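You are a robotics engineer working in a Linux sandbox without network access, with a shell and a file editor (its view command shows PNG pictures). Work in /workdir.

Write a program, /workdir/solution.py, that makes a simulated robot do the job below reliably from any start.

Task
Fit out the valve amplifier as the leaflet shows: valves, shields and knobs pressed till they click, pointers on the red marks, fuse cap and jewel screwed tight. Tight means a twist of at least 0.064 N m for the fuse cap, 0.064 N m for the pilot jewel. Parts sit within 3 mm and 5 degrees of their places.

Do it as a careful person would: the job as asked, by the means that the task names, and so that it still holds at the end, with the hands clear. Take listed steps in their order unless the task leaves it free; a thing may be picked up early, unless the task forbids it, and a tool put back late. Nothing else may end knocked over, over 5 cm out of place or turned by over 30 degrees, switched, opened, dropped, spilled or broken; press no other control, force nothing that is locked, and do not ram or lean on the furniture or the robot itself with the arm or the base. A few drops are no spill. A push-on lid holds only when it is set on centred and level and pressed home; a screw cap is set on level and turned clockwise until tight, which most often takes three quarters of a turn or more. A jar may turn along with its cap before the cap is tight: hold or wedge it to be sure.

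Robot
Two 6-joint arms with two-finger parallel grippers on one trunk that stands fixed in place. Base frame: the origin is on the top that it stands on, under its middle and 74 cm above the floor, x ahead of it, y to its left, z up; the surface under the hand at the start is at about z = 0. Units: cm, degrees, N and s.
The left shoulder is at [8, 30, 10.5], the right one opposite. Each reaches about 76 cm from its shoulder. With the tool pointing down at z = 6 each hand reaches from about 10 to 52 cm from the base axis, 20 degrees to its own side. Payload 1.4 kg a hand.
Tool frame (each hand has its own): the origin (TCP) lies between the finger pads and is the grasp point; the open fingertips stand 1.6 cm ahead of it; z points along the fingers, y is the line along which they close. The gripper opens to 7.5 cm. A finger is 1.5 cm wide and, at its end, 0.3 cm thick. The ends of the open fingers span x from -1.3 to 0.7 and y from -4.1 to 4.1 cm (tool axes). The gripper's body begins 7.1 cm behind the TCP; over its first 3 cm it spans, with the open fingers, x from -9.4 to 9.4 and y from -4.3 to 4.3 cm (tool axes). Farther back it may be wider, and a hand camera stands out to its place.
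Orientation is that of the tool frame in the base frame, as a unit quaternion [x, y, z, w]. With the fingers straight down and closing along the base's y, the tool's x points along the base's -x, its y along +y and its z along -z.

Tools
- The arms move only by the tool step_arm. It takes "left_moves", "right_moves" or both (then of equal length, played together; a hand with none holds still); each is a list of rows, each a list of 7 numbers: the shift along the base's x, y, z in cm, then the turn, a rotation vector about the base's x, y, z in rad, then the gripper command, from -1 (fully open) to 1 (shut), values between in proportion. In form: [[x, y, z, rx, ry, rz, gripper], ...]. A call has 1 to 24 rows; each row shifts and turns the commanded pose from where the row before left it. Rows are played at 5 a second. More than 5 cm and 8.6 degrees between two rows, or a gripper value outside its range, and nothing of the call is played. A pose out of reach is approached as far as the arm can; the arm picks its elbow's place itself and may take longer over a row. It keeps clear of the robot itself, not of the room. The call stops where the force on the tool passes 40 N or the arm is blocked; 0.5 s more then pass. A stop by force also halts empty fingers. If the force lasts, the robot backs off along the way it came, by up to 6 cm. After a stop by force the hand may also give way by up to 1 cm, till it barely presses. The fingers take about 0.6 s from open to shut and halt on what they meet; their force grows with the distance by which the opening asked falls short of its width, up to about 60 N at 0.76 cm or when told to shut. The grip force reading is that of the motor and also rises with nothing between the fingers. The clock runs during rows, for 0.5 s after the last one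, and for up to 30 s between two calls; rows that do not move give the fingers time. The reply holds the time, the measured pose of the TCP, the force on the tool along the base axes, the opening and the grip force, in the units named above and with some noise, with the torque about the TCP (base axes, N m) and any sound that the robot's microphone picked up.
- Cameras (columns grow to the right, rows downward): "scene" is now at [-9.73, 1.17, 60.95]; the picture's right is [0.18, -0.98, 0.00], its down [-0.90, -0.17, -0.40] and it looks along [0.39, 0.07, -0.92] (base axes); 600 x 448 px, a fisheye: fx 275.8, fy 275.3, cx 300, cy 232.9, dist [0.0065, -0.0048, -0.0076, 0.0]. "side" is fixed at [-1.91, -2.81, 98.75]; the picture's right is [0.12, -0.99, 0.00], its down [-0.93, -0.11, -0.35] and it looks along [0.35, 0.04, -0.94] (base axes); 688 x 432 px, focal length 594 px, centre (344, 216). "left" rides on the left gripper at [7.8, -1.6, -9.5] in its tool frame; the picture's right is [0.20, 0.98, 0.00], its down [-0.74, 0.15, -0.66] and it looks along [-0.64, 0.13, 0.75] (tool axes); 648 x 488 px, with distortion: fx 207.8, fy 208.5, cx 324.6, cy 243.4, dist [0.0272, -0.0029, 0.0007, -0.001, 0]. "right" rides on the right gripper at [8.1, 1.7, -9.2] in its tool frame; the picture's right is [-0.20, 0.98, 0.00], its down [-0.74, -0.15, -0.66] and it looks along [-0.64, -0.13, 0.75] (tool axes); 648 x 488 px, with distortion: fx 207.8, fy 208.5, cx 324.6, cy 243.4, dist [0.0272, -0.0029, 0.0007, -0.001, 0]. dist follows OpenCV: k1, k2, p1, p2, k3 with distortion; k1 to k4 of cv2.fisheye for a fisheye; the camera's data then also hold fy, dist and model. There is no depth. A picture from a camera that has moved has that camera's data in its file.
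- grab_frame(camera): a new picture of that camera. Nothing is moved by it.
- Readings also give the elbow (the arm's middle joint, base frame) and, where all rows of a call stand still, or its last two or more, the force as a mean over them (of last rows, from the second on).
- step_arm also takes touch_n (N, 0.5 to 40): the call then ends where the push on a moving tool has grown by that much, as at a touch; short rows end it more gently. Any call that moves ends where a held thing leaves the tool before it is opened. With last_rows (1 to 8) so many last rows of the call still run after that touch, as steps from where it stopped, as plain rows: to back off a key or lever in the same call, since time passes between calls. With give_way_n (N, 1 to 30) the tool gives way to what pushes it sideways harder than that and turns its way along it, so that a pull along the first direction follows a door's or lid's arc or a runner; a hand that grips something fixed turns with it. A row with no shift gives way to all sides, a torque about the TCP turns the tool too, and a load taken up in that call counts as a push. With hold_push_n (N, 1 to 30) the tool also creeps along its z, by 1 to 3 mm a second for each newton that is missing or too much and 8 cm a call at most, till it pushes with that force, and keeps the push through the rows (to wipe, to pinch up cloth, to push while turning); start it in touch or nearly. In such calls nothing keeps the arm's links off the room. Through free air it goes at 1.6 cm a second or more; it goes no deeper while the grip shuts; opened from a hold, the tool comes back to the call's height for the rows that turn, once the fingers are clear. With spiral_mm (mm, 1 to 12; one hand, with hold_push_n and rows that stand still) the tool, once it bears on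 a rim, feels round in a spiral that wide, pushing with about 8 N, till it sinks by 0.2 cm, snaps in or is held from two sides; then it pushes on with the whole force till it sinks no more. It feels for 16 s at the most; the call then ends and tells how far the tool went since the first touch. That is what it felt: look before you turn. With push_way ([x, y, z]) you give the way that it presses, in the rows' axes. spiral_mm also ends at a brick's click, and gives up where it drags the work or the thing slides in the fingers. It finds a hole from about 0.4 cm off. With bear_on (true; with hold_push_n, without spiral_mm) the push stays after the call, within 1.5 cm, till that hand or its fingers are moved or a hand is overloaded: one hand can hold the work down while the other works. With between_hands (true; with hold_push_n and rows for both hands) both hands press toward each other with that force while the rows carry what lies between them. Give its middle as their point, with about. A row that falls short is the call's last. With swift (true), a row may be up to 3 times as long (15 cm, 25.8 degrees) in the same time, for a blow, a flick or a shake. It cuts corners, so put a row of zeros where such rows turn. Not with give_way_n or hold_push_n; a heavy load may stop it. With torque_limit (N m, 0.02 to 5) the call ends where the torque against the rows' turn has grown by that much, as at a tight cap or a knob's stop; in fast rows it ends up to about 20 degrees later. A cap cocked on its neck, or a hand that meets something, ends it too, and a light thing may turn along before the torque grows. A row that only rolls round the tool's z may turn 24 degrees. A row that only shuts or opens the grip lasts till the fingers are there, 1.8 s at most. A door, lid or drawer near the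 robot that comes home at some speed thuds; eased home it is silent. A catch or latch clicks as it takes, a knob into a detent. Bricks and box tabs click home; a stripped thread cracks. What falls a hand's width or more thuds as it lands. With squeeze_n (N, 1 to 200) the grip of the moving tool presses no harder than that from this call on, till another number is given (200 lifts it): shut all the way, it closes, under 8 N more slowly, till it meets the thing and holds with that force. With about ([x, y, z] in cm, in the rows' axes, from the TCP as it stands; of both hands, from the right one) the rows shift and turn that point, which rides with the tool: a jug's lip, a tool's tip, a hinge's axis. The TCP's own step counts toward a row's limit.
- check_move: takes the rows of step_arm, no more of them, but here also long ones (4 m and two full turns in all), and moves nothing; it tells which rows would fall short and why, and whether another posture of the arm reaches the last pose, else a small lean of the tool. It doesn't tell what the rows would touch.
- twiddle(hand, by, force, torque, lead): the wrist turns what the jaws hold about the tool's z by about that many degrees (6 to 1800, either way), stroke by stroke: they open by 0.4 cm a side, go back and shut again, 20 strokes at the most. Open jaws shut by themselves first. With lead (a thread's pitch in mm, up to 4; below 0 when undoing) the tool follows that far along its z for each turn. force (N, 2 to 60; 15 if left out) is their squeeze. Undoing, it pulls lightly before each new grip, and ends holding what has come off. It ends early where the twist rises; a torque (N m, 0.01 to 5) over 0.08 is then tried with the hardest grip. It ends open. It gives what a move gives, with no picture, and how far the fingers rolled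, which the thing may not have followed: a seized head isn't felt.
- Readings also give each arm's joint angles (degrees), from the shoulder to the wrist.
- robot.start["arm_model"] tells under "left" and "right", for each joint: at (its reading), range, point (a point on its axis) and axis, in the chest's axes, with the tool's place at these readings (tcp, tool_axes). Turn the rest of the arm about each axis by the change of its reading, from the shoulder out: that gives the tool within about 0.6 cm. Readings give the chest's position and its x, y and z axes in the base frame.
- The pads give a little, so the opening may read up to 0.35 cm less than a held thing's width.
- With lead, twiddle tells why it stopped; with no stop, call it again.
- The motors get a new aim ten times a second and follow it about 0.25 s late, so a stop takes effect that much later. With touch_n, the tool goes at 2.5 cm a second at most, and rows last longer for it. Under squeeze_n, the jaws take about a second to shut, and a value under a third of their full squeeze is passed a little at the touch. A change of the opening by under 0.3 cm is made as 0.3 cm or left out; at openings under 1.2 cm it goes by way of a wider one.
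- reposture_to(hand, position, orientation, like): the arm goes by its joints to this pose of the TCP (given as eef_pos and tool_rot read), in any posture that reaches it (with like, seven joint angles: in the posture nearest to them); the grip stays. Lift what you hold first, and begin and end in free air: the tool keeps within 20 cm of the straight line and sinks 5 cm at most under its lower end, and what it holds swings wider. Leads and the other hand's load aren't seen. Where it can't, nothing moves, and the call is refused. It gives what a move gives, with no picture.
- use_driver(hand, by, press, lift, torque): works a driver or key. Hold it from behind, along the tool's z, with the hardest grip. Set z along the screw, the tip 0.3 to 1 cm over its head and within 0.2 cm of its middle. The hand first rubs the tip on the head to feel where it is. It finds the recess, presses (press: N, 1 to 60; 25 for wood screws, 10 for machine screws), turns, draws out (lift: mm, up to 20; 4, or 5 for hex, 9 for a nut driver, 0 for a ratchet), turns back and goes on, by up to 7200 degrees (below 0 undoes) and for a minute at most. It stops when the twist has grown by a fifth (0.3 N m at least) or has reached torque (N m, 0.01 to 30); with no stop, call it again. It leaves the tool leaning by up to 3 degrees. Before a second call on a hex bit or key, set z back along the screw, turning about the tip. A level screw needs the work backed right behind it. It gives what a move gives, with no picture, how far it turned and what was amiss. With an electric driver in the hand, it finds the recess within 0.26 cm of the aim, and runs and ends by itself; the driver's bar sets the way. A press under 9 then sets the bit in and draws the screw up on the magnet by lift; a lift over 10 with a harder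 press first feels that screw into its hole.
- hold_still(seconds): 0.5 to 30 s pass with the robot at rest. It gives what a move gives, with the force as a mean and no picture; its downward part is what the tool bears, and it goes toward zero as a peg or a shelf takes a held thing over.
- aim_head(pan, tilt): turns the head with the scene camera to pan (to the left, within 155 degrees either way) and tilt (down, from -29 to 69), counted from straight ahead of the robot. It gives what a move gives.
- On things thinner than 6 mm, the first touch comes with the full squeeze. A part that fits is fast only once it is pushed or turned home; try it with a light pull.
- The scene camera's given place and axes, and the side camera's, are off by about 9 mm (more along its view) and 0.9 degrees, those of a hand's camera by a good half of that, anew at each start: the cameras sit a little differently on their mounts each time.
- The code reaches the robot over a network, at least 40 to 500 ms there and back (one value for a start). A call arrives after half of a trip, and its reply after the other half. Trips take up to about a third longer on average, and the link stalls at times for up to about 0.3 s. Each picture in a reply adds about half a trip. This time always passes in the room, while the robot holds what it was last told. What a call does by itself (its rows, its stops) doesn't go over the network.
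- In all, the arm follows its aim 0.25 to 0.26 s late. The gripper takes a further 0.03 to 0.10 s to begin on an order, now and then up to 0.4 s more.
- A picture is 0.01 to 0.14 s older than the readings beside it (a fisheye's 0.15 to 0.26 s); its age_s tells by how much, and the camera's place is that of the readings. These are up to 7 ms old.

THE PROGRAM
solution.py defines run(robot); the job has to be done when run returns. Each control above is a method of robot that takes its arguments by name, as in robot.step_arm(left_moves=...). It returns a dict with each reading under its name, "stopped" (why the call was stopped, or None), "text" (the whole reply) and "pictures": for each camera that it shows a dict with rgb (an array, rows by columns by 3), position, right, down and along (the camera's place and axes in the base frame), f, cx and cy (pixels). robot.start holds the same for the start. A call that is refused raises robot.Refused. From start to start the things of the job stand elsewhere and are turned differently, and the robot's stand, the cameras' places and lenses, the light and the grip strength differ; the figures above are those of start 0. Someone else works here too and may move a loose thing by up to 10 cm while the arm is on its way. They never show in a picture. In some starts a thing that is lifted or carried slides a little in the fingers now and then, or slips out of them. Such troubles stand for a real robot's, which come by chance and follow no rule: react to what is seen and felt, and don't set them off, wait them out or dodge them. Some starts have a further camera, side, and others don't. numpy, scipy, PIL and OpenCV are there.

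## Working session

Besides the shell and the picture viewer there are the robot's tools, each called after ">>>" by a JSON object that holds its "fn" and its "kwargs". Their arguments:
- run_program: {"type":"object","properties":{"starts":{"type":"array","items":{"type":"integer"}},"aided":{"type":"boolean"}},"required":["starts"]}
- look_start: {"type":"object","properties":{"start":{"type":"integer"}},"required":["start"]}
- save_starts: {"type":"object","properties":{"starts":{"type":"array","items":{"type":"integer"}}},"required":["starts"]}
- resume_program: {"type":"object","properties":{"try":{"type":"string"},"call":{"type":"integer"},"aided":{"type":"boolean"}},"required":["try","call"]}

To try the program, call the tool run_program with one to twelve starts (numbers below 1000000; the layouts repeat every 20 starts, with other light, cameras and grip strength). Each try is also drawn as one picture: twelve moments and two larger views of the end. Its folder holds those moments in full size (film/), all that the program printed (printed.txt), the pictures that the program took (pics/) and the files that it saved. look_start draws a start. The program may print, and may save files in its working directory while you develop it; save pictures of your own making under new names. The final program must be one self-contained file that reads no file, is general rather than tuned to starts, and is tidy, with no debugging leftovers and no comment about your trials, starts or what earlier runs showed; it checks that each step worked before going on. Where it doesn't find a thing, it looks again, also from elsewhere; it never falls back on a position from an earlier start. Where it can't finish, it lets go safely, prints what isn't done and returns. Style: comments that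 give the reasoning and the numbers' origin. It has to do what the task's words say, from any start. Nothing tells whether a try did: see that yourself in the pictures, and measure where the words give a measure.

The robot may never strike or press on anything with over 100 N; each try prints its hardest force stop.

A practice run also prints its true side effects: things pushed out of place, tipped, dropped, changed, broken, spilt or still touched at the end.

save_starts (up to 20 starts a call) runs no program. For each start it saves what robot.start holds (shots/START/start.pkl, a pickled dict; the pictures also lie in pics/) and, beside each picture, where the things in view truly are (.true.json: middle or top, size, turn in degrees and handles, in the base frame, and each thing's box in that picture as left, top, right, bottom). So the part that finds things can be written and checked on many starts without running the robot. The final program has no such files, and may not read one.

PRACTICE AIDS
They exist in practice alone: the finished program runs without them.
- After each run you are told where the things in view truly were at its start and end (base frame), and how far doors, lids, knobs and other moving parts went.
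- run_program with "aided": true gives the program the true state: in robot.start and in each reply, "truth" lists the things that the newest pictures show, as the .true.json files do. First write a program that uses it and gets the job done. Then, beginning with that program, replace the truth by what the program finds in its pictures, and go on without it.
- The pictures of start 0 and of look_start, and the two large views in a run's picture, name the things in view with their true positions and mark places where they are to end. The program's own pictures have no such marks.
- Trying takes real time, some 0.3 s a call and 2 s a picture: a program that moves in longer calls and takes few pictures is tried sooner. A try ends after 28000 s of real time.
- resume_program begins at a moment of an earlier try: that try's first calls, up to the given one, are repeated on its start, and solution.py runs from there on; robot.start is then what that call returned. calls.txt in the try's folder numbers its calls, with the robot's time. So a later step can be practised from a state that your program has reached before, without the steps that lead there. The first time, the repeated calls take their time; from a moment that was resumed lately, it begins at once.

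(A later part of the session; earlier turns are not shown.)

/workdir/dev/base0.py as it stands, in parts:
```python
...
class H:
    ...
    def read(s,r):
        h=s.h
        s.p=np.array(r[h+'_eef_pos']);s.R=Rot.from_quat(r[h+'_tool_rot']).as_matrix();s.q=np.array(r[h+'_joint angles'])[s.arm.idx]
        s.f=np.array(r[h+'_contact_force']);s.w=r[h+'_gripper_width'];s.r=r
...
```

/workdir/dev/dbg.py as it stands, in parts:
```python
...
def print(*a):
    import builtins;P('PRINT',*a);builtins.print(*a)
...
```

```bash
cd /workdir && sed -n 291,540p dev/p5_*.py; cat dev/dbg.py dev/x2.py dev/build.py
```

```text
        hand.held = inverse(tool) @ found
        return found[:3, 3]

    # ----- handling -----

    def take(self, kind, seat):
        """Picks up a part of this kind; gives the hand that holds it."""
        for _ in range(5):
            if not any(part.kind is kind for part in self.loose):
                self.search_for(kind)
            # The inner ones first: they are in the way of the others.
            part = min((part for part in self.loose if part.kind is kind), key=lambda part: abs(part.frame[1, 3]))
            hand, tilt = self.plan(part, seat)
            if self.grasp(hand, part, tilt, self.heading_to_take(hand, part, tilt)[1]):
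                return hand
        raise Failed(f"the {kind.name} couldn't be picked up")

    def search_for(self, kind):
        for _ in range(2):
            for hand in self.hands:
                self.survey(hand)
                if any(part.kind is kind for part in self.loose):
                    return
            self.doubted.clear()
        raise Failed(f"no {kind.name} is in sight")

    def grasp(self, hand, part, tilt, heading):
        """Looks at the part from just above it, takes it and lifts it; False if things have moved."""
        kind, over = part.kind, part.kind.length - part.kind.tips

        def foot(rise=0):
            return standing(part.frame[:2, 3], part.frame[2, 3] + rise, heading_of(part.frame) if kind is KNOB else heading)

        hand.opening = kind.opening()
        hand.travel(foot(over + 2.2) @ kind.grip(tilt))
        view = hand.look()
        found, score = self.sight([view], part, 1.5)
        if score < 0.35:
            self.doubted.append(part)
            self.forget(part)
        moved = [other for other in self.loose if other is not part and other.score < 1
                 and np.linalg.norm(other.frame[:2, 3] - found[:2, 3]) < 14 and self.has_left(view, other)]
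        if score < 0.35 or moved:
            self.survey(hand)
            return False
        self.stand(part, found)
        hand.settle(foot(over + 0.6) @ kind.grip(tilt), 0.12, tries=3)
        found, score = self.sight([hand.look()], part, 0.4)
        if score < 0.3:
            hand.slide(foot(over + 2.2) @ kind.grip(tilt))
            return False
        self.stand(part, found)
        hand.slide(foot() @ kind.grip(tilt))
        hand.grip(0, kind.squeeze)
        if abs(hand.width - kind.width) > 0.35:
            hand.grip(kind.opening())
            hand.slide(foot(over + 2.2) @ kind.grip(tilt))
            return False
        hand.part, hand.held = part, inverse(hand.true()) @ foot()
        hand.held[1, 3] = 0  # the jaws have centred it
        hand.grasped = hand.held
        hand.belief = -0.3 * (SLIPS[:, :2] ** 2).sum(1) - 10 * SLIPS[:, 2] ** 2  # good to about 2 mm and 2 degrees
        self.forget(part)
        if not kind.racked and part.frame[2, 3] < RACK_Z:
            self.spots.append(part.frame[:3, 3])
        hand.slide(foot(kind.rim + 1.5 if seat_under(found[:3, 3]) else 3) @ kind.grip(tilt))
        return True

    def let_go(self, hand, frame):
        """Opens the jaws and lifts them off the part, which then counts as standing at `frame`."""
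        part, tool = hand.part, hand.true()
        self.stand(part, frame)
        hand.part = hand.held = None
        hand.grip(part.kind.opening())
        hand.slide(raised(tool, part.kind.length - part.kind.tips + 1.4))

    def set_down(self, hand, spot):
        hand.travel(raised(spot, 3.5) @ inverse(hand.held))
        hand.settle(raised(spot, 2 if hand.part.kind.racked else 0.8) @ inverse(hand.held), 0.15, tries=3)
        hand.slide(raised(spot, -0.5) @ inverse(hand.held), 0.3)  # deep enough for the heights' errors
        self.let_go(hand, spot)

    def set_on(self, hand, seat, heading):
        """Lowers the held part into its seat as far as it goes without a push."""
        kind = hand.part.kind

        def tool(z):
            return standing(seat, z, heading) @ inverse(hand.held)

        def miss():
            hand.look()
            foot = (hand.true() @ hand.held)[:3, 3]
            return np.linalg.norm(foot[:2] - seat), foot[2] - kind.entered

        hand.travel(tool(kind.rim + 2.2))
        self.watch(hand, [tool(kind.rim + 0.3), tool(kind.entered)], seat)
        self.measure(hand, seat)
        for _ in range(3):
            for _ in range(4):
                hand.settle(tool(kind.rim + 0.25), 0.06, tries=3)
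                foot = self.measure(hand, seat)
                if np.linalg.norm(foot[:2] - seat) < 0.1:
                    break
            hand.slide(tool(kind.entered - 0.8), 0.4)
            aside, above = miss()
            if aside < 0.3 and 0 < above < 1.3:  # the threads and the shafts have under a millimetre of play
                hand.feel_in()
                aside, above = miss()
            if aside < 0.25 and above < 0:
                return
            hand.slide(tool(kind.rim + 1.2))
        raise Failed(f"the {kind.name} doesn't go into its seat")

    def press_home(self, hand, seat, heading):
        """Pushes harder step by step until the click, short of the robot's own stop at 40 N."""
        def tool():
            return standing(seat, (hand.true() @ hand.held)[2, 3], heading) @ inverse(hand.held)

        for newtons in range(8, 39, 3):
            if hand.clicks or not hand.press(tool(), [newtons - 1.5, newtons]):
                break
        if not hand.stopped:
            hand.press(tool(), np.linspace(newtons - 3, 0, 4)[1:])

    def tighten(self, kind, seat):
        """Screws the part in, stroke by stroke, about its own axis.

        Each stroke ends where the torque has grown by 0.1 N m; the pads, which squeeze with 20 N,
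        slip at about twice that. The part is tight when two strokes running have ended so.
        """
        hand = self.hands[seat[1] < 0]
        hand.other.step_back()
        tilt, headings = self.screwing_arc(hand, kind, seat)
        over, height = kind.length - kind.tips, kind.home + THREAD

        def tool(heading, rise=0):
            return standing(seat, height + rise, heading) @ kind.grip(tilt)

        hand.opening = kind.opening()
        hand.travel(tool(headings[0], over + 2))
        hand.look()
        hand.settle(tool(headings[0], over + 0.6), 0.1)
        hand.look()
        hand.slide(tool(headings[0]))
        free = stops = 0
        for _ in range(22):
            path = [hand.need_joints(tool(heading)) for heading in headings]
            hand.grip(0, kind.squeeze)
            gripped = abs(hand.width - kind.width) < 0.35
            stopped = not gripped or not hand.play_joints(path[1:], torque_limit=0.1)
            free, stops = (free, stops + 1) if stopped else (free + 1, 0)
            hand.grip(kind.opening())
            if stops >= 2 and free >= 4 or not gripped or stops > 4:
                break
            if stopped and free < 4:  # too early for a thread's end: the fingertips rub on the base
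                height += 0.1
            reached = np.linalg.norm(np.subtract(path, hand.joints), axis=1).argmin()
            hand.move(path[reached::-1][::2] + path[:1])
        hand.slide(raised(hand.true(), over + 1.5))
        if not (gripped and stops >= 2 and free >= 4):
            raise Failed(f"the {kind.name} doesn't screw tight")

    # ----- one step of the leaflet -----

    def fetch(self, kind, seat):
        """The hand that holds a part for this seat, and its heading there."""
        for _ in range(3):
            hand = next((hand for hand in self.hands if hand.part), None) or self.take(kind, seat)
            heading = self.heading_to_set(hand, kind, hand.held, seat)[1]
            if heading is not None:
                return hand, heading
            spot = self.spot_to_park(hand, hand.part, hand.held)[1]
            self.set_down(hand, hand.part.frame if spot is None else spot)
        raise Failed(f"the {kind.name} can't be brought to its seat")

    def fit(self, kind, seat):
        """One go at a step. A part that isn't right stays a loose one, to be taken off again."""
        hand, heading = self.fetch(kind, seat)
        part, pushed = hand.part, kind not in (FUSE, *SCREWED)
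        hand.clicks = 0
        self.set_on(hand, seat, heading)
        if pushed:
            self.press_home(hand, seat, heading)
        self.let_go(hand, standing(seat, kind.home + THREAD * (kind in SCREWED), 0))
        found, score = self.sight([hand.other.look(), hand.look()], part, 0.3, (0, 0.3, 0.6))
        if pushed and not hand.clicks:
            self.stand(part, found)
            raise Failed(f"the {kind.name} doesn't click")
        if kind is KNOB and abs(heading_of(found)) > 3.5:  # 5 degrees, less the cameras' error
            self.stand(part, found)
            raise Failed("the pointer isn't on its red mark")
        if not pushed and score < 0.15:
            self.forget(part)
            raise Failed(f"the {kind.name} hasn't stayed in its seat")
        self.obstacles.posts[seat] = self.forget(part)

    def recover(self):
        """Brings the hands up into free air after a mishap."""
        for hand in self.hands:
            if hand.has_lost_part():
                hand.part = hand.held = None
                hand.grip(1.5)
            with contextlib.suppress(Failed):
                low = hand.true()[2, 3] < 6
                higher = hand.lifted(hand.joints, 3, 0) if low else None
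                if higher is not None:
                    hand.move(hand.path_through([hand.joints, higher]))

    def insist(self, action, *arguments):
        for goes_left in (3, 2, 1, 0):
            try:
                return action(*arguments)
            except Failed as trouble:
                print(f"Setback: {trouble}.")
                if not goes_left:
                    raise
                self.recover()

    def work(self):
        self.insist(self.prepare)
        while self.steps:
            kind, seat = self.steps[0]
            self.insist(self.fit, kind, seat)
            if kind in SCREWED:
                self.insist(self.tighten, kind, seat)
            del self.steps[0]

    def withdraw(self):
        """Puts back what a hand still holds and takes both hands away from the amplifier."""
        self.recover()
        for hand in sorted(self.hands, key=lambda hand: hand.part is None):
            with contextlib.suppress(Failed):
                if hand.part:
                    self.set_down(hand, hand.part.frame)
                hand.step_back()


def run(robot):
    job = Job(robot)
    try:
        job.work()
    except Failed as trouble:
        print(f"Giving up: {trouble}.")
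    job.withdraw()
    print("Not done: " + ", ".join(kind.name for kind, _ in job.steps) if job.steps else "All parts are fitted.")


import pickle, traceback, time
np.set_printoptions(precision=2,suppress=True,linewidth=200)
OUT=open('out.txt','w');LOG=[]
KINDS={'rectifier valve':RECTIFIER,'power valve':POWER,'preamp valve':PREAMP,'valve shield':SHIELD,'mains fuse':FUSE,'fuse cap':CAP,'pilot jewel':JEWEL,'pointer knob':KNOB}
NOM={'rectifier valve':[(2,24.5)],'power valve':[(8.5,24.5),(8.5,31)],'preamp valve':[(9,-23.5-5*k) for k in range(3)],'valve shield':[(1.5,-21.5-6.2*k) for k in range(3)]}
class D: clock=0;truth=None;T=None;n=0;job=None;reply=None;views=[];flex=False
def P(*a): __builtins__['print']('%5.0f'%D.clock,*a,file=OUT,flush=True) if isinstance(__builtins__,dict) else __builtins__.print('%5.0f'%D.clock,*a,file=OUT,flush=True)
def print(*a):
    import builtins;P('PRINT',*a);builtins.print(*a)
def true_chassis(truth):
    t=truth[0];c=np.array(t['centre'][:2]);a=t['yaw']+90;num=den=0
    for t in truth[1:]:
        if t['name'] not in NOM: continue
        p=(np.array(t['centre'][:2])-c)@yaw(a)[:2,:2];n=min(map(np.array,NOM[t['name']]),key=lambda n:np.linalg.norm(n-p))
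        num+=n[0]*p[1]-n[1]*p[0];den+=n@n
    return pose([*c,PANEL_HEIGHT],yaw(a+np.degrees(num/(den or 1))))
def things(truth):
    out=[]
    for t in (truth or []) if D.T is not None else []:
        if t['name'] in KINDS:
            k=KINDS[t['name']];p=carry(inverse(D.T),t['centre'])-UP*k.length/2;a=wrap(t['yaw']+90-heading_of(D.T))
            if k is KNOB: p=p-yaw(a)[:,0]*.2
            out.append((k,p,a,t['tilt']))
    return out
def nearest(kind,p):
    c=[t for t in things(D.truth) if t[0] is kind]
    return min(c,key=lambda t:np.linalg.norm(t[1]-p)) if c else None
class Spy:
    def __init__(s,r): s.r=r;s.start=r.start;s.Refused=r.Refused
    def __getattr__(s,n):
        def f(**k):
            D.n+=1
            try: r=getattr(s.r,n)(**k)
            except s.Refused as e: P('   ! refused',D.n,n,e);raise
            D.clock=r.get('clock',D.clock)
            if n=='grab_frame': D.truth=r.get('truth');D.pic=k['camera']
            else:
                D.reply=r;LOG.append(dict(what='call',n=D.n,name=n,clock=D.clock,**{x:r.get(x) for sd in('left','right') for x in(sd+'_eef_pos',sd+'_contact_force',sd+'_moment',sd+'_gripper_width')}))
            x=[l[:150] for l in r['text'].splitlines() if not l.startswith(('left_','right_','clock','chest','head','left joints','right joints','stops so far'))]
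            if x and (n!='grab_frame' or 'heard' in r['text']): P('   !',D.n,n,x)
            return r
        return f
def wrapm(cls,name):
    def deco(f):
        old=getattr(cls,name);setattr(cls,name,lambda self,*a,**k:f(old,self,*a,**k))
    return deco
@wrapm(Hand,'look')
def _(old,self):
    v=old(self);v.n=D.n;v.side=self.side;D.views=D.views[-2:]+[v]
    LOG.append(dict(what='view',n=D.n,side=self.side,given=v.given,frame=v.frame,marks=v.marks,fingers=v.fingers,truth=[(k.name,p,a,t) for k,p,a,t in things(D.truth)],posts=D.job.obstacles.table(()),clock=D.clock))
    return v
@wrapm(Hand,'settle')
def _(old,self,goal,*a,**k):
    n=D.n;old(self,goal,*a,**k);P('    settle x%d'%(D.n-n),step_between(goal,self.true())[:3],'lead',self.lead)
@wrapm(Hand,'press')
def _(old,h,goal,forces):
    r=old(h,goal,forces);P('    press %.0f'%forces[-1],(h.true()@h.held)[:3,3],np.array(D.reply[h.side+'_contact_force']),h.width,h.clicks)
    if D.flex and r and round(forces[-1]) in(14,20,26,32):
        c=h.calibration;saved=c.state.copy(),c.cover.copy(),dict(c.last_seen);before=h.true();rest=np.arange(51)[c.FIRST[h.side]:][c.REST]
        c.cover[rest,rest]+=np.r_[[.7]*3,[.05]*3]**2;v=h.look();after=h.true();c.state,c.cover,c.last_seen=saved
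        tip=(h.arm.forward(h.joints)@h.held)[:3,3];t=nearest(h.part.kind,(after@h.held)[:3,3])
        P('    flex',v.marks,step_between(before,after)*[1,1,1,57.3,57.3,57.3],t and t[1:])
        LOG.append(dict(what='flex',kind=h.part.kind.name,side=h.side,marks=v.marks,before=before,after=after,held=h.held,N=forces[-1],force=D.reply[h.side+'_contact_force'],Jtip=h.arm.jacobian(h.joints,tip),Jtool=h.arm.jacobian(h.joints,h.read[:3,3]),chassis=c.chassis(),clicks=h.clicks,sag=c.state[c.FIRST[h.side]:][c.SAG],truth=t and t[1:]))
    return r
def report(tag,job,views,kind,found,expected,score):
    t=nearest(kind,found[:3,3])
    P('  ',tag,D.n,'marks',[v.marks for v in views],'score',score,'at',found[:3,3],'moved',found[:3,3]-expected[:3,3],'tilt %.1f'%np.degrees(np.arccos(min(found[2,2],1))),'yaw %.1f'%heading_of(found),
      *(('| err',found[:3,3]-t[1],'tilt',t[3],'yaw %.1f'%t[2]) if t else ()))
    LOG.append(dict(what=tag,views=[v.n for v in views],kind=kind.name,found=found,expected=expected,score=score,truth=t and t[1:],hands=[(h.side,h.true(),h.held,h.width) for h in job.hands]))
@wrapm(Job,'sight')
def _(old,self,views,part,*a):
    f,s=old(self,views,part,*a);report('sight' if len(views)==1 else 'check',self,views,part.kind,f,part.frame,round(float(s),2));return f,s
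@wrapm(Job,'measure')
def _(old,self,hand,seat):
    held=hand.held;r=old(self,hand,seat);k=hand.part.kind;f=hand.true()@hand.held;hide=self.hiding(k,np.array(seat))
    report('measure',self,D.views[-2:],k,f,hand.true()@held,np.r_[[k.shape.score([v],f[None],hide)[0] for v in D.views[-2:]],SLIPS[hand.belief.argmax()]*[1,1,57.3]]);return r
@wrapm(Job,'grasp')
def _(old,self,hand,part,tilt,heading):
    P(' grasp',hand.side,tilt,round(heading),part.frame[:3,3]);r=old(self,hand,part,tilt,heading);P(' grasped',r,D.n,hand.width)
    if r: LOG.append(dict(what='grasped',kind=part.kind.name,n=D.n,truth=None,hands=[(h.side,h.true(),h.held,h.width) for h in self.hands]))
    return r
@wrapm(Job,'has_left')
def _(old,self,view,part):
    r=old(self,view,part)
    if r: t=nearest(part.kind,part.frame[:3,3]);P('  has left',view.n,part.kind.name,part.frame[:3,3],t and t[1])
    return r
@wrapm(Job,'adopt')
def _(old,self,finds):
    old(self,finds);seen={}
    for l in LOG[-9:]:
        if l['what']=='view' and l['n'] in [v.n for v in D.views]:
            for t in l['truth']: seen[t[0],tuple(t[1].round())]=t
    LOG.append(dict(what='survey',views=[v.n for v in D.views],truth=list(seen.values()),finds=[(f.kind.name,f.frame,f.score,f in self.loose) for f in finds]))
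    P('survey',D.n,[v.marks for v in D.views],'; '.join('%s%s %s %.2f'%('' if f in self.loose else '~',f.kind.name.replace('valve','').strip(),f.frame[:2,3].round(1),f.score) for f in sorted(finds,key=lambda f:-f.score) if f in self.loose or f.score>.42))
@wrapm(Job,'fit')
def _(old,self,kind,seat):
    P('==',kind.name,seat,'call',D.n,'cpu %.0f'%time.process_time());return old(self,kind,seat)
@wrapm(Job,'tighten')
def _(old,self,kind,seat):
    P('== tighten',D.n);n=len(LOG)
    try: old(self,kind,seat)
    finally:
        h=self.hands[seat[1]<0];P('   mz',np.array([l[h.side+'_moment'][2] for l in LOG[n:] if l['what']=='call' and abs(l[h.side+'_gripper_width']-2)<.3][1::2]))
        if D.T is not None: h.look();t=nearest(kind,np.array([*seat,0]));P('   after',t and t[1:])
@wrapm(Job,'set_down')
def _(old,self,hand,spot):
    P(' set_down',D.n,spot[:3,3],round(heading_of(spot)));old(self,hand,spot)
@wrapm(Job,'recover')
def _(old,self):
    P(' recover',D.n,[(h.true()[:3,3],h.width) for h in self.hands])
    if D.T is not None:
        for cam in('left','right','scene'):
            self.robot.grab_frame(camera=cam);P('   truth',cam,[(k.name,p,round(a),t) for k,p,a,t in things(D.truth) if t>3 or k is self.steps[0][0]] if self.steps else '')
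    old(self)
@wrapm(Job,'__init__')
def _(old,self,robot):
    if 'truth' in robot.start: D.T=true_chassis(robot.start['truth'])
    old(self,Spy(robot));D.job=self
_run=run
def run(robot):
    try: _run(robot)
    except Exception: P(traceback.format_exc());raise
    finally: P('END',D.n,'cpu %.0f'%time.process_time());pickle.dump(LOG,open('log.pkl','wb'))
D.flex=True
import sys,textwrap,glob
src=''.join(open(f).read() for f in sorted(glob.glob('/workdir/dev/p[0-9]_*.py')))
src=src.replace('@PRINT@','\n'.join(textwrap.wrap(open('/workdir/tmp/print.txt').read(),96)))
open('/workdir/dev/lib.py','w').write(src)
extra=''.join(open(f).read() for f in sys.argv[1:])
open('/workdir/solution.py','w').write((src+extra).rstrip()+'\n')
```

```bash
cd /workdir && python3 dev/build.py dev/dbg.py dev/x2.py && python3 -c "
import ast,sys
ast.parse(open('solution.py').read());print('ok')"
```

```text
ok
```

>>> {"fn": "run_program", "kwargs": {"starts": [0,2,3,4,5,7,8,9,10,12,14,17], "aided": true}}

```text
start 0: the program ran to its end; ended at 1371 s after 728 calls; force stops 0; side effects: none; picture: runs/013_start0/film.png
truly, at the start (base frame, cm): amplifier chassis middle [33.3, 2.1, 6.4], turned -91.0 degrees; mains fuse middle [35.8, 33.1, 2.7], turned -91.0 degrees; rectifier valve middle [35.7, 26.6, 5.6], turned -91.0 degrees; power valve middle [42.3, 33.0, 6.3], turned -91.0 degrees; power valve middle [42.2, 26.5, 6.3], turned -91.0 degrees; preamp valve middle [41.9, -21.5, 3.8], turned -91.0 degrees; preamp valve middle [41.8, -26.5, 3.8], turned -91.0 degrees; preamp valve middle [41.7, -31.5, 3.8], turned -91.0 degrees; valve shield middle [34.4, -19.4, 4.0], turned -91.0 degrees; valve shield middle [34.3, -25.6, 4.0], turned -91.0 degrees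; valve shield middle [34.2, -31.8, 4.0], turned -91.0 degrees; fuse cap middle [28.1, 32.2, 2.5], turned -91.0 degrees; pilot jewel middle [28.0, 25.7, 2.1], turned -91.0 degrees; pointer knob middle [27.4, -18.8, 2.2], turned -56.0 degrees; pointer knob middle [27.3, -25.3, 2.2], turned -141.0 degrees; pointer knob middle [27.3, -31.3, 2.2], turned -76.0 degrees
truly, at the end (base frame, cm): amplifier chassis middle [33.3, 2.1, 6.4], turned -91.0 degrees; rectifier valve middle [38.2, 7.8, 10.5], turned -159.0 degrees; power valve middle [38.0, -3.7, 11.2], turned -174.0 degrees; power valve middle [38.1, 2.0, 11.2], turned -145.0 degrees; preamp valve middle [33.0, 7.9, 9.3], turned -69.0 degrees; preamp valve middle [32.9, 2.1, 9.3], turned -87.0 degrees; preamp valve middle [32.8, -3.7, 9.3], turned -74.0 degrees; valve shield middle [33.0, 7.9, 9.4], turned -87.0 degrees; valve shield middle [32.9, 2.1, 9.4], turned -100.0 degrees; valve shield middle [32.8, -3.7, 9.4], turned -62.0 degrees; fuse cap middle [31.3, 14.4, 8.8], turned -124.0 degrees; pilot jewel middle [30.9, -10.0, 7.8], turned -156.0 degrees; pointer knob middle [28.3, 8.0, 7.9], turned -91.0 degrees; pointer knob middle [28.2, 2.2, 7.9], turned -91.0 degrees; pointer knob middle [28.1, -3.6, 7.9], turned -91.0 degrees; amplifier job board middle [34.8, 2.1, 1.5], turned -91.0 degrees
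All parts are fitted.

start 2: the program ran to its end; ended at 1260 s after 735 calls; force stops 0; side effects: none; picture: runs/013_start2/film.png
truly, at the start (base frame, cm): amplifier chassis middle [33.0, 1.6, 6.4], turned -90.0 degrees; mains fuse middle [35.1, 32.6, 2.7], turned -90.0 degrees; rectifier valve middle [35.1, 26.1, 5.6], turned -90.0 degrees; power valve middle [41.6, 32.6, 6.3], turned -90.0 degrees; power valve middle [41.6, 26.1, 6.3], turned -90.0 degrees; preamp valve middle [41.9, -21.9, 3.8], turned -90.0 degrees; preamp valve middle [41.9, -26.9, 3.8], turned -90.0 degrees; preamp valve middle [41.8, -31.9, 3.8], turned -90.0 degrees; valve shield middle [34.4, -19.9, 4.0], turned -90.0 degrees; valve shield middle [34.4, -26.1, 4.0], turned -90.0 degrees; valve shield middle [34.3, -32.3, 4.0], turned -90.0 degrees; fuse cap middle [27.4, 31.6, 2.5], turned -90.0 degrees; pilot jewel middle [27.4, 25.1, 2.1], turned -90.0 degrees; pointer knob middle [27.4, -19.4, 2.2], turned -55.0 degrees; pointer knob middle [27.3, -25.9, 2.2], turned -140.0 degrees; pointer knob middle [27.4, -31.9, 2.2], turned -75.0 degrees
truly, at the end (base frame, cm): amplifier chassis middle [33.0, 1.6, 6.4], turned -90.0 degrees; rectifier valve middle [37.8, 7.4, 10.5], turned -148.0 degrees; power valve middle [37.7, -4.2, 11.2], turned -172.0 degrees; power valve middle [37.8, 1.6, 11.2], turned -145.0 degrees; preamp valve middle [32.6, 7.4, 9.3], turned -69.0 degrees; preamp valve middle [32.6, 1.6, 9.3], turned -86.0 degrees; preamp valve middle [32.5, -4.2, 9.3], turned -72.0 degrees; valve shield middle [32.6, 7.4, 9.4], turned -93.0 degrees; valve shield middle [32.6, 1.6, 9.4], turned -84.0 degrees; valve shield middle [32.6, -4.2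, 9.4], turned -50.0 degrees; fuse cap middle [30.8, 13.8, 8.8], turned -128.0 degrees; pilot jewel middle [30.7, -10.6, 7.8], turned -154.0 degrees; pointer knob middle [27.9, 7.4, 7.9], turned -90.0 degrees; pointer knob middle [27.9, 1.6, 7.9], turned -90.0 degrees; pointer knob middle [27.9, -4.2, 7.9], turned -90.0 degrees; amplifier job board middle [34.5, 1.6, 1.5], turned -90.0 degrees
All parts are fitted.

start 3: the program ran to its end; ended at 1282 s after 719 calls; force stops 0; side effects: none; picture: runs/013_start3/film.png
truly, at the start (base frame, cm): amplifier chassis middle [32.5, 2.0, 6.4], turned -90.0 degrees; mains fuse middle [34.5, 33.0, 2.7], turned -90.0 degrees; rectifier valve middle [34.5, 26.5, 5.6], turned -90.0 degrees; power valve middle [41.0, 33.0, 6.3], turned -90.0 degrees; power valve middle [41.0, 26.5, 6.3], turned -90.0 degrees; preamp valve middle [41.5, -21.5, 3.8], turned -90.0 degrees; preamp valve middle [41.5, -26.5, 3.8], turned -90.0 degrees; preamp valve middle [41.5, -31.5, 3.8], turned -90.0 degrees; valve shield middle [34.0, -19.5, 4.0], turned -90.0 degrees; valve shield middle [34.0, -25.7, 4.0], turned -90.0 degrees; valve shield middle [34.0, -31.9, 4.0], turned -90.0 degrees; fuse cap middle [26.8, 32.0, 2.5], turned -90.0 degrees; pilot jewel middle [26.8, 25.5, 2.1], turned -90.0 degrees; pointer knob middle [27.0, -19.1, 2.2], turned -55.0 degrees; pointer knob middle [26.9, -25.6, 2.2], turned -140.0 degrees; pointer knob middle [27.0, -31.5, 2.2], turned -75.0 degrees
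truly, at the end (base frame, cm): amplifier chassis middle [32.5, 2.0, 6.4], turned -90.0 degrees; rectifier valve middle [37.3, 7.8, 10.5], turned -149.0 degrees; power valve middle [37.3, -3.8, 11.2], turned -164.0 degrees; power valve middle [37.3, 2.0, 11.2], turned -146.0 degrees; preamp valve middle [32.1, 7.8, 9.3], turned -68.0 degrees; preamp valve middle [32.1, 2.0, 9.3], turned -84.0 degrees; preamp valve middle [32.1, -3.8, 9.3], turned -71.0 degrees; valve shield middle [32.1, 7.8, 9.4], turned -89.0 degrees; valve shield middle [32.1, 2.0, 9.4], turned -88.0 degrees; valve shield middle [32.1, -3.8, 9.4], turned -60.0 degrees; fuse cap middle [30.3, 14.2, 8.8], turned -94.0 degrees; pilot jewel middle [30.3, -10.2, 7.9], turned -62.0 degrees; pointer knob middle [27.4, 7.8, 7.9], turned -89.0 degrees; pointer knob middle [27.4, 2.0, 7.9], turned -90.0 degrees; pointer knob middle [27.4, -3.8, 7.9], turned -91.0 degrees; amplifier job board middle [34.0, 2.0, 1.5], turned -90.0 degrees
All parts are fitted.

start 4: the program ran to its end; ended at 1346 s after 789 calls; force stops 1, the hardest at 40 N; side effects: none; picture: runs/013_start4/film.png
truly, at the start (base frame, cm): amplifier chassis middle [32.5, 2.0, 6.4], turned -90.0 degrees; mains fuse middle [34.5, 33.0, 2.7], turned -90.0 degrees; rectifier valve middle [34.5, 26.5, 5.6], turned -90.0 degrees; power valve middle [41.0, 33.0, 6.3], turned -90.0 degrees; power valve middle [41.0, 26.5, 6.3], turned -90.0 degrees; preamp valve middle [41.5, -21.5, 3.8], turned -90.0 degrees; preamp valve middle [41.5, -26.5, 3.8], turned -90.0 degrees; preamp valve middle [41.5, -31.5, 3.8], turned -90.0 degrees; valve shield middle [34.0, -19.5, 4.0], turned -90.0 degrees; valve shield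 middle [34.0, -25.7, 4.0], turned -90.0 degrees; valve shield middle [34.0, -31.9, 4.0], turned -90.0 degrees; fuse cap middle [26.8, 32.0, 2.5], turned -90.0 degrees; pilot jewel middle [26.8, 25.5, 2.1], turned -90.0 degrees; pointer knob middle [27.0, -19.1, 2.2], turned -55.0 degrees; pointer knob middle [26.9, -25.6, 2.2], turned -140.0 degrees; pointer knob middle [27.0, -31.5, 2.2], turned -75.0 degrees
truly, at the end (base frame, cm): amplifier chassis middle [32.5, 2.0, 6.4], turned -90.0 degrees; rectifier valve middle [37.3, 7.8, 10.5], turned -149.0 degrees; power valve middle [37.3, -3.8, 11.3], turned -173.0 degrees; power valve middle [37.3, 2.0, 11.2], turned -146.0 degrees; preamp valve middle [32.1, 7.8, 9.3], turned -70.0 degrees; preamp valve middle [32.1, 2.0, 9.3], turned -75.0 degrees; preamp valve middle [32.1, -3.8, 9.3], turned -70.0 degrees; valve shield middle [32.1, 7.8, 9.4], turned -86.0 degrees; valve shield middle [32.1, 2.0, 9.4], turned -99.0 degrees; valve shield middle [32.1, -3.8, 9.4], turned -58.0 degrees; fuse cap middle [30.3, 14.2, 8.8], turned -117.0 degrees; pilot jewel middle [30.3, -10.2, 7.8], turned -127.0 degrees; pointer knob middle [27.4, 7.8, 7.9], turned -90.0 degrees; pointer knob middle [27.4, 2.0, 7.9], turned -90.0 degrees; pointer knob middle [27.4, -3.8, 7.9], turned -91.0 degrees; amplifier job board middle [34.0, 2.0, 1.5], turned -90.0 degrees
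Setback: the right arm was stopped: stopped in row 7 (right hand): the force on the tool passed its limit at 40 N (the readings are from after the stop); the commanded pose is now the measured one.
All parts are fitted.

start 5: the program ran to its end; ended at 1375 s after 745 calls; force stops 0; side effects: none; picture: runs/013_start5/film.png
truly, at the start (base frame, cm): amplifier chassis middle [27.5, -2.6, 6.4], turned -91.0 degrees; mains fuse middle [30.2, 28.3, 2.7], turned -91.0 degrees; rectifier valve middle [30.1, 21.8, 5.6], turned -91.0 degrees; power valve middle [36.7, 28.1, 6.3], turned -91.0 degrees; power valve middle [36.6, 21.6, 6.3], turned -91.0 degrees; preamp valve middle [35.9, -26.4, 3.8], turned -91.0 degrees; preamp valve middle [35.8, -31.4, 3.8], turned -91.0 degrees; preamp valve middle [35.6, -36.4, 3.8], turned -91.0 degrees; valve shield middle [28.4, -24.2, 4.0], turned -91.0 degrees; valve shield middle [28.3, -30.4, 4.0], turned -91.0 degrees; valve shield middle [28.1, -36.6, 4.0], turned -91.0 degrees; fuse cap middle [22.5, 27.5, 2.5], turned -91.0 degrees; pilot jewel middle [22.3, 21.0, 2.1], turned -91.0 degrees; pointer knob middle [21.4, -23.6, 2.2], turned -56.0 degrees; pointer knob middle [21.2, -30.1, 2.2], turned -141.0 degrees; pointer knob middle [21.2, -36.0, 2.2], turned -76.0 degrees
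truly, at the end (base frame, cm): amplifier chassis middle [27.5, -2.7, 6.4], turned -91.0 degrees; rectifier valve middle [32.4, 3.0, 10.5], turned -149.0 degrees; power valve middle [32.1, -8.6, 11.2], turned -174.0 degrees; power valve middle [32.3, -2.8, 11.2], turned -146.0 degrees; preamp valve middle [27.2, 3.2, 9.3], turned -81.0 degrees; preamp valve middle [27.1, -2.7, 9.3], turned -74.0 degrees; preamp valve middle [26.9, -8.5, 9.3], turned -71.0 degrees; valve shield middle [27.2, 3.1, 9.4], turned -96.0 degrees; valve shield middle [27.1, -2.7, 9.4], turned -47.0 degrees; valve shield middle [26.9, -8.4, 9.4], turned -17.0 degrees; fuse cap middle [25.6, 9.6, 8.8], turned -115.0 degrees; pilot jewel middle [25.0, -14.8, 7.8], turned -94.0 degrees; pointer knob middle [22.6, 3.3, 7.9], turned -92.0 degrees; pointer knob middle [22.4, -2.5, 7.9], turned -91.0 degrees; pointer knob middle [22.3, -8.3, 7.9], turned -92.0 degrees; amplifier job board middle [29.0, -2.7, 1.5], turned -91.0 degrees
All parts are fitted.

start 7: the program ran to its end; ended at 1618 s after 777 calls; force stops 0; side effects: none; picture: runs/013_start7/film.png
truly, at the start (base frame, cm): amplifier chassis middle [28.2, 1.7, 6.4], turned -92.0 degrees; mains fuse middle [31.2, 32.7, 2.7], turned -92.0 degrees; rectifier valve middle [31.0, 26.2, 5.6], turned -92.0 degrees; power valve middle [37.7, 32.4, 6.3], turned -92.0 degrees; power valve middle [37.5, 25.9, 6.3], turned -92.0 degrees; preamp valve middle [36.4, -22.0, 3.8], turned -92.0 degrees; preamp valve middle [36.2, -27.0, 3.8], turned -92.0 degrees; preamp valve middle [36.1, -32.0, 3.8], turned -92.0 degrees; valve shield middle [29.0, -19.8, 4.0], turned -92.0 degrees; valve shield middle [28.8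, -26.0, 4.0], turned -92.0 degrees; valve shield middle [28.6, -32.2, 4.0], turned -92.0 degrees; fuse cap middle [23.5, 31.9, 2.5], turned -92.0 degrees; pilot jewel middle [23.3, 25.4, 2.1], turned -92.0 degrees; pointer knob middle [22.0, -19.1, 2.2], turned -57.0 degrees; pointer knob middle [21.7, -25.6, 2.2], turned -142.0 degrees; pointer knob middle [21.6, -31.6, 2.2], turned -77.0 degrees
truly, at the end (base frame, cm): amplifier chassis middle [28.2, 1.8, 6.4], turned -92.0 degrees; rectifier valve middle [33.2, 7.4, 10.5], turned -155.0 degrees; power valve middle [32.8, -4.2, 11.2], turned 179.0 degrees; power valve middle [33.0, 1.6, 11.2], turned -142.0 degrees; preamp valve middle [28.0, 7.6, 9.3], turned -77.0 degrees; preamp valve middle [27.8, 1.8, 9.3], turned -81.0 degrees; preamp valve middle [27.6, -4.0, 9.3], turned -76.0 degrees; valve shield middle [28.0, 7.6, 9.4], turned -86.0 degrees; valve shield middle [27.8, 1.8, 9.4], turned -87.0 degrees; valve shield middle [27.6, -4.0, 9.4], turned -64.0 degrees; fuse cap middle [26.4, 14.0, 8.8], turned -53.0 degrees; pilot jewel middle [25.6, -10.4, 7.8], turned -102.0 degrees; pointer knob middle [23.3, 7.7, 7.9], turned -92.0 degrees; pointer knob middle [23.1, 1.9, 7.9], turned -93.0 degrees; pointer knob middle [22.9, -3.9, 7.9], turned -90.0 degrees; amplifier job board middle [29.7, 1.7, 1.5], turned -92.0 degrees
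All parts are fitted.

start 8: the program ran to its end; ended at 1363 s after 749 calls; force stops 0; side effects: none; picture: runs/013_start8/film.png
truly, at the start (base frame, cm): amplifier chassis middle [27.5, -3.0, 6.4], turned -90.0 degrees; mains fuse middle [29.5, 28.0, 2.7], turned -90.0 degrees; rectifier valve middle [29.5, 21.5, 5.6], turned -90.0 degrees; power valve middle [36.0, 28.0, 6.3], turned -90.0 degrees; power valve middle [36.0, 21.5, 6.3], turned -90.0 degrees; preamp valve middle [36.5, -26.5, 3.8], turned -90.0 degrees; preamp valve middle [36.5, -31.5, 3.8], turned -90.0 degrees; preamp valve middle [36.5, -36.5, 3.8], turned -90.0 degrees; valve shield middle [29.0, -24.5, 4.0], turned -90.0 degrees; valve shield middle [29.0, -30.7, 4.0], turned -90.0 degrees; valve shield middle [29.0, -36.9, 4.0], turned -90.0 degrees; fuse cap middle [21.8, 27.0, 2.5], turned -90.0 degrees; pilot jewel middle [21.8, 20.5, 2.1], turned -90.0 degrees; pointer knob middle [22.0, -24.1, 2.2], turned -55.0 degrees; pointer knob middle [21.9, -30.6, 2.2], turned -140.0 degrees; pointer knob middle [22.0, -36.5, 2.2], turned -75.0 degrees
truly, at the end (base frame, cm): amplifier chassis middle [27.5, -3.0, 6.4], turned -90.0 degrees; rectifier valve middle [32.3, 2.8, 10.5], turned -136.0 degrees; power valve middle [32.3, -8.8, 11.2], turned -162.0 degrees; power valve middle [32.3, -3.0, 11.2], turned -145.0 degrees; preamp valve middle [27.1, 2.8, 9.3], turned -71.0 degrees; preamp valve middle [27.1, -3.0, 9.3], turned -66.0 degrees; preamp valve middle [27.1, -8.8, 9.3], turned -55.0 degrees; valve shield middle [27.1, 2.8, 9.4], turned -88.0 degrees; valve shield middle [27.1, -3.0, 9.4], turned -31.0 degrees; valve shield middle [27.1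, -8.8, 9.4], turned -50.0 degrees; fuse cap middle [25.3, 9.2, 8.8], turned -104.0 degrees; pilot jewel middle [25.3, -15.2, 7.8], turned -93.0 degrees; pointer knob middle [22.5, -8.8, 7.9], turned -90.0 degrees; pointer knob middle [22.5, 2.8, 7.9], turned -90.0 degrees; pointer knob middle [22.5, -3.0, 7.9], turned -90.0 degrees; amplifier job board middle [29.0, -3.0, 1.5], turned -90.0 degrees
All parts are fitted.

start 9: the program ran to its end; ended at 1629 s after 878 calls; force stops 0; side effects: none; picture: runs/013_start9/film.png
truly, at the start (base frame, cm): amplifier chassis middle [32.5, 7.0, 6.4], turned -90.0 degrees; mains fuse middle [34.5, 38.0, 2.7], turned -90.0 degrees; rectifier valve middle [34.5, 31.5, 5.6], turned -90.0 degrees; power valve middle [41.0, 38.0, 6.3], turned -90.0 degrees; power valve middle [41.0, 31.5, 6.3], turned -90.0 degrees; preamp valve middle [41.5, -16.5, 3.8], turned -90.0 degrees; preamp valve middle [41.5, -21.5, 3.8], turned -90.0 degrees; preamp valve middle [41.5, -26.5, 3.8], turned -90.0 degrees; valve shield middle [34.0, -14.5, 4.0], turned -90.0 degrees; valve shield middle [34.0, -20.7, 4.0], turned -90.0 degrees; valve shield middle [34.0, -26.9, 4.0], turned -90.0 degrees; fuse cap middle [26.8, 37.0, 2.5], turned -90.0 degrees; pilot jewel middle [26.8, 30.5, 2.1], turned -90.0 degrees; pointer knob middle [27.0, -14.1, 2.2], turned -55.0 degrees; pointer knob middle [26.9, -20.6, 2.2], turned -140.0 degrees; pointer knob middle [27.0, -26.5, 2.2], turned -75.0 degrees
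truly, at the end (base frame, cm): amplifier chassis middle [32.5, 7.0, 6.4], turned -90.0 degrees; rectifier valve middle [37.3, 12.8, 10.5], turned -154.0 degrees; power valve middle [37.3, 1.2, 11.2], turned 110.0 degrees; power valve middle [37.3, 7.0, 11.2], turned -151.0 degrees; preamp valve middle [32.1, 12.8, 9.3], turned -72.0 degrees; preamp valve middle [32.1, 7.0, 9.3], turned -80.0 degrees; preamp valve middle [32.1, 1.2, 9.3], turned -85.0 degrees; valve shield middle [32.1, 12.8, 9.4], turned -82.0 degrees; valve shield middle [32.1, 7.0, 9.4], turned -86.0 degrees; valve shield middle [32.1, 1.2, 9.4], turned -77.0 degrees; fuse cap middle [30.3, 19.2, 8.8], turned -119.0 degrees; pilot jewel middle [30.3, -5.2, 7.9], turned -82.0 degrees; pointer knob middle [27.4, 12.8, 7.9], turned -90.0 degrees; pointer knob middle [27.4, 7.0, 7.9], turned -90.0 degrees; pointer knob middle [27.4, 1.2, 7.9], turned -91.0 degrees; amplifier job board middle [34.0, 7.0, 1.5], turned -90.0 degrees
Setback: the power valve couldn't be picked up.
Setback: the power valve couldn't be picked up.
Setback: the left arm can't reach [ 4.8 -5.8 12.8].
All parts are fitted.

start 10: the program ran to its end; ended at 1249 s after 775 calls; force stops 0; side effects: none; picture: runs/013_start10/film.png
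truly, at the start (base frame, cm): amplifier chassis middle [32.5, -3.0, 6.4], turned -90.0 degrees; mains fuse middle [34.5, 28.0, 2.7], turned -90.0 degrees; rectifier valve middle [34.5, 21.5, 5.6], turned -90.0 degrees; power valve middle [41.0, 28.0, 6.3], turned -90.0 degrees; power valve middle [41.0, 21.5, 6.3], turned -90.0 degrees; preamp valve middle [41.5, -26.5, 3.8], turned -90.0 degrees; preamp valve middle [41.5, -31.5, 3.8], turned -90.0 degrees; preamp valve middle [41.5, -36.5, 3.8], turned -90.0 degrees; valve shield middle [34.0, -24.5, 4.0], turned -90.0 degrees; valve shield middle [34.0, -30.7, 4.0], turned -90.0 degrees; valve shield middle [34.0, -36.9, 4.0], turned -90.0 degrees; fuse cap middle [26.8, 27.0, 2.5], turned -90.0 degrees; pilot jewel middle [26.8, 20.5, 2.1], turned -90.0 degrees; pointer knob middle [27.0, -24.1, 2.2], turned -55.0 degrees; pointer knob middle [26.9, -30.6, 2.2], turned -140.0 degrees; pointer knob middle [27.0, -36.5, 2.2], turned -75.0 degrees
truly, at the end (base frame, cm): amplifier chassis middle [32.5, -3.0, 6.4], turned -90.0 degrees; rectifier valve middle [37.3, 2.8, 10.5], turned -144.0 degrees; power valve middle [37.3, -8.8, 11.2], turned -156.0 degrees; power valve middle [37.3, -3.0, 11.2], turned -142.0 degrees; preamp valve middle [32.1, 2.8, 9.3], turned -76.0 degrees; preamp valve middle [32.1, -3.0, 9.3], turned -72.0 degrees; valve shield middle [32.1, 2.8, 9.4], turned -91.0 degrees; valve shield middle [32.1, -3.0, 9.4], turned -73.0 degrees; valve shield middle [32.1, -8.8, 9.4], turned -49.0 degrees; fuse cap middle [30.3, 9.2, 8.8], turned -117.0 degrees; pilot jewel middle [30.3, -15.2, 7.8], turned -105.0 degrees; pointer knob middle [27.4, 2.8, 7.9], turned -90.0 degrees; pointer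 knob middle [27.4, -3.0, 7.9], turned -90.0 degrees; pointer knob middle [27.4, -8.8, 7.9], turned -90.0 degrees; amplifier job board middle [34.0, -3.0, 1.5], turned -90.0 degrees; amplifier leaflet middle [61.6, -1.9, 13.3], turned -92.0 degrees
Setback: the left arm can't reach [ 4.8 -5.9 13.1].
All parts are fitted.

start 12: the program ran to its end; ended at 1371 s after 784 calls; force stops 0; side effects: none; picture: runs/013_start12/film.png
truly, at the start (base frame, cm): amplifier chassis middle [32.8, 5.4, 6.4], turned -89.0 degrees; mains fuse middle [34.1, 36.5, 2.7], turned -89.0 degrees; rectifier valve middle [34.2, 30.0, 5.6], turned -89.0 degrees; power valve middle [40.6, 36.6, 6.3], turned -89.0 degrees; power valve middle [40.7, 30.1, 6.3], turned -89.0 degrees; preamp valve middle [42.4, -17.9, 3.8], turned -89.0 degrees; preamp valve middle [42.5, -22.9, 3.8], turned -89.0 degrees; preamp valve middle [42.6, -27.9, 3.8], turned -89.0 degrees; valve shield middle [34.8, -16.0, 4.0], turned -89.0 degrees; valve shield middle [35.0, -22.2, 4.0], turned -89.0 degrees; valve shield middle [35.1, -28.4, 4.0], turned -89.0 degrees; fuse cap middle [26.4, 35.3, 2.5], turned -89.0 degrees; pilot jewel middle [26.6, 28.8, 2.1], turned -89.0 degrees; pointer knob middle [27.8, -15.8, 2.2], turned -54.0 degrees; pointer knob middle [27.9, -22.3, 2.2], turned -139.0 degrees; pointer knob middle [28.1, -28.2, 2.2], turned -74.0 degrees
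truly, at the end (base frame, cm): amplifier chassis middle [32.8, 5.4, 6.4], turned -89.0 degrees; rectifier valve middle [37.5, 11.3, 10.5], turned -150.0 degrees; power valve middle [37.8, -0.2, 11.3], turned 126.0 degrees; power valve middle [37.6, 5.5, 11.2], turned -147.0 degrees; preamp valve middle [32.3, 11.2, 9.3], turned -70.0 degrees; preamp valve middle [32.4, 5.4, 9.3], turned -86.0 degrees; preamp valve middle [32.6, -0.4, 9.3], turned -74.0 degrees; valve shield middle [32.3, 11.2, 9.4], turned -87.0 degrees; valve shield middle [32.4, 5.4, 9.4], turned -102.0 degrees; valve shield middle [32.6, -0.4, 9.4], turned -64.0 degrees; fuse cap middle [30.3, 17.6, 8.8], turned -105.0 degrees; pilot jewel middle [30.9, -6.8, 7.9], turned -89.0 degrees; pointer knob middle [27.6, 11.1, 7.9], turned -88.0 degrees; pointer knob middle [27.8, 5.3, 7.9], turned -89.0 degrees; pointer knob middle [27.9, -0.5, 7.9], turned -88.0 degrees; amplifier job board middle [34.3, 5.4, 1.5], turned -89.0 degrees
All parts are fitted.

start 14: the program ran to its end; ended at 1515 s after 777 calls; force stops 0; side effects: none; picture: runs/013_start14/film.png
truly, at the start (base frame, cm): amplifier chassis middle [32.6, 2.5, 6.4], turned -90.0 degrees; mains fuse middle [34.8, 33.4, 2.7], turned -90.0 degrees; rectifier valve middle [34.7, 26.9, 5.6], turned -90.0 degrees; power valve middle [41.3, 33.4, 6.3], turned -90.0 degrees; power valve middle [41.2, 26.9, 6.3], turned -90.0 degrees; preamp valve middle [41.5, -21.1, 3.8], turned -90.0 degrees; preamp valve middle [41.4, -26.1, 3.8], turned -90.0 degrees; preamp valve middle [41.4, -31.1, 3.8], turned -90.0 degrees; valve shield middle [34.0, -19.0, 4.0], turned -90.0 degrees; valve shield middle [34.0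, -25.2, 4.0], turned -90.0 degrees; valve shield middle [33.9, -31.4, 4.0], turned -90.0 degrees; fuse cap middle [27.1, 32.5, 2.5], turned -90.0 degrees; pilot jewel middle [27.0, 26.0, 2.1], turned -90.0 degrees; pointer knob middle [27.0, -18.6, 2.2], turned -55.0 degrees; pointer knob middle [26.9, -25.1, 2.2], turned -140.0 degrees; pointer knob middle [26.9, -31.0, 2.2], turned -75.0 degrees
truly, at the end (base frame, cm): amplifier chassis middle [32.6, 2.4, 6.4], turned -90.0 degrees; rectifier valve middle [37.4, 8.2, 10.5], turned -139.0 degrees; power valve middle [37.4, -3.4, 11.2], turned -173.0 degrees; power valve middle [37.4, 2.4, 11.2], turned -145.0 degrees; preamp valve middle [32.3, 8.2, 9.3], turned -70.0 degrees; preamp valve middle [32.2, 2.4, 9.3], turned -85.0 degrees; preamp valve middle [32.2, -3.4, 9.3], turned -70.0 degrees; valve shield middle [32.2, 8.2, 9.4], turned -86.0 degrees; valve shield middle [32.2, 2.4, 9.4], turned -98.0 degrees; valve shield middle [32.2, -3.4, 9.4], turned -57.0 degrees; fuse cap middle [30.5, 14.6, 8.8], turned -116.0 degrees; pilot jewel middle [30.4, -9.8, 7.8], turned -158.0 degrees; pointer knob middle [27.6, 8.3, 7.9], turned -90.0 degrees; pointer knob middle [27.5, 2.5, 7.9], turned -90.0 degrees; pointer knob middle [27.5, -3.3, 7.9], turned -90.0 degrees; amplifier job board middle [34.1, 2.4, 1.5], turned -90.0 degrees
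All parts are fitted.

start 17: the program ran to its end; ended at 1538 s after 762 calls; force stops 0; side effects: none; picture: runs/013_start17/film.png
truly, at the start (base frame, cm): amplifier chassis middle [32.6, 1.8, 6.4], turned -90.0 degrees; mains fuse middle [34.7, 32.8, 2.7], turned -90.0 degrees; rectifier valve middle [34.6, 26.3, 5.6], turned -90.0 degrees; power valve middle [41.2, 32.8, 6.3], turned -90.0 degrees; power valve middle [41.1, 26.3, 6.3], turned -90.0 degrees; preamp valve middle [41.6, -21.7, 3.8], turned -90.0 degrees; preamp valve middle [41.6, -26.7, 3.8], turned -90.0 degrees; preamp valve middle [41.6, -31.7, 3.8], turned -90.0 degrees; valve shield middle [34.1, -19.7, 4.0], turned -90.0 degrees; valve shield middle [34.1, -25.9, 4.0], turned -90.0 degrees; valve shield middle [34.1, -32.1, 4.0], turned -90.0 degrees; fuse cap middle [27.0, 31.8, 2.5], turned -90.0 degrees; pilot jewel middle [26.9, 25.3, 2.1], turned -90.0 degrees; pointer knob middle [27.1, -19.3, 2.2], turned -55.0 degrees; pointer knob middle [27.0, -25.8, 2.2], turned -140.0 degrees; pointer knob middle [27.1, -31.7, 2.2], turned -75.0 degrees
truly, at the end (base frame, cm): amplifier chassis middle [32.6, 1.8, 6.4], turned -90.0 degrees; rectifier valve middle [37.4, 7.6, 10.5], turned -148.0 degrees; power valve middle [37.4, -4.0, 11.2], turned -174.0 degrees; power valve middle [37.4, 1.8, 11.2], turned -146.0 degrees; preamp valve middle [32.2, 7.6, 9.3], turned -68.0 degrees; preamp valve middle [32.3, 1.8, 9.3], turned -86.0 degrees; preamp valve middle [32.2, -4.0, 9.3], turned -71.0 degrees; valve shield middle [32.2, 7.6, 9.4], turned -86.0 degrees; valve shield middle [32.2, 1.8, 9.4], turned -26.0 degrees; valve shield middle [32.2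, -4.0, 9.4], turned -64.0 degrees; fuse cap middle [30.4, 14.0, 8.8], turned -106.0 degrees; pilot jewel middle [30.4, -10.4, 7.8], turned -148.0 degrees; pointer knob middle [27.6, 7.6, 7.9], turned -91.0 degrees; pointer knob middle [27.5, 1.8, 7.9], turned -90.0 degrees; pointer knob middle [27.5, -4.0, 7.9], turned -90.0 degrees; amplifier job board middle [34.1, 1.8, 1.5], turned -90.0 degrees
Setback: the preamp valve doesn't go into its seat.
All parts are fitted.
```

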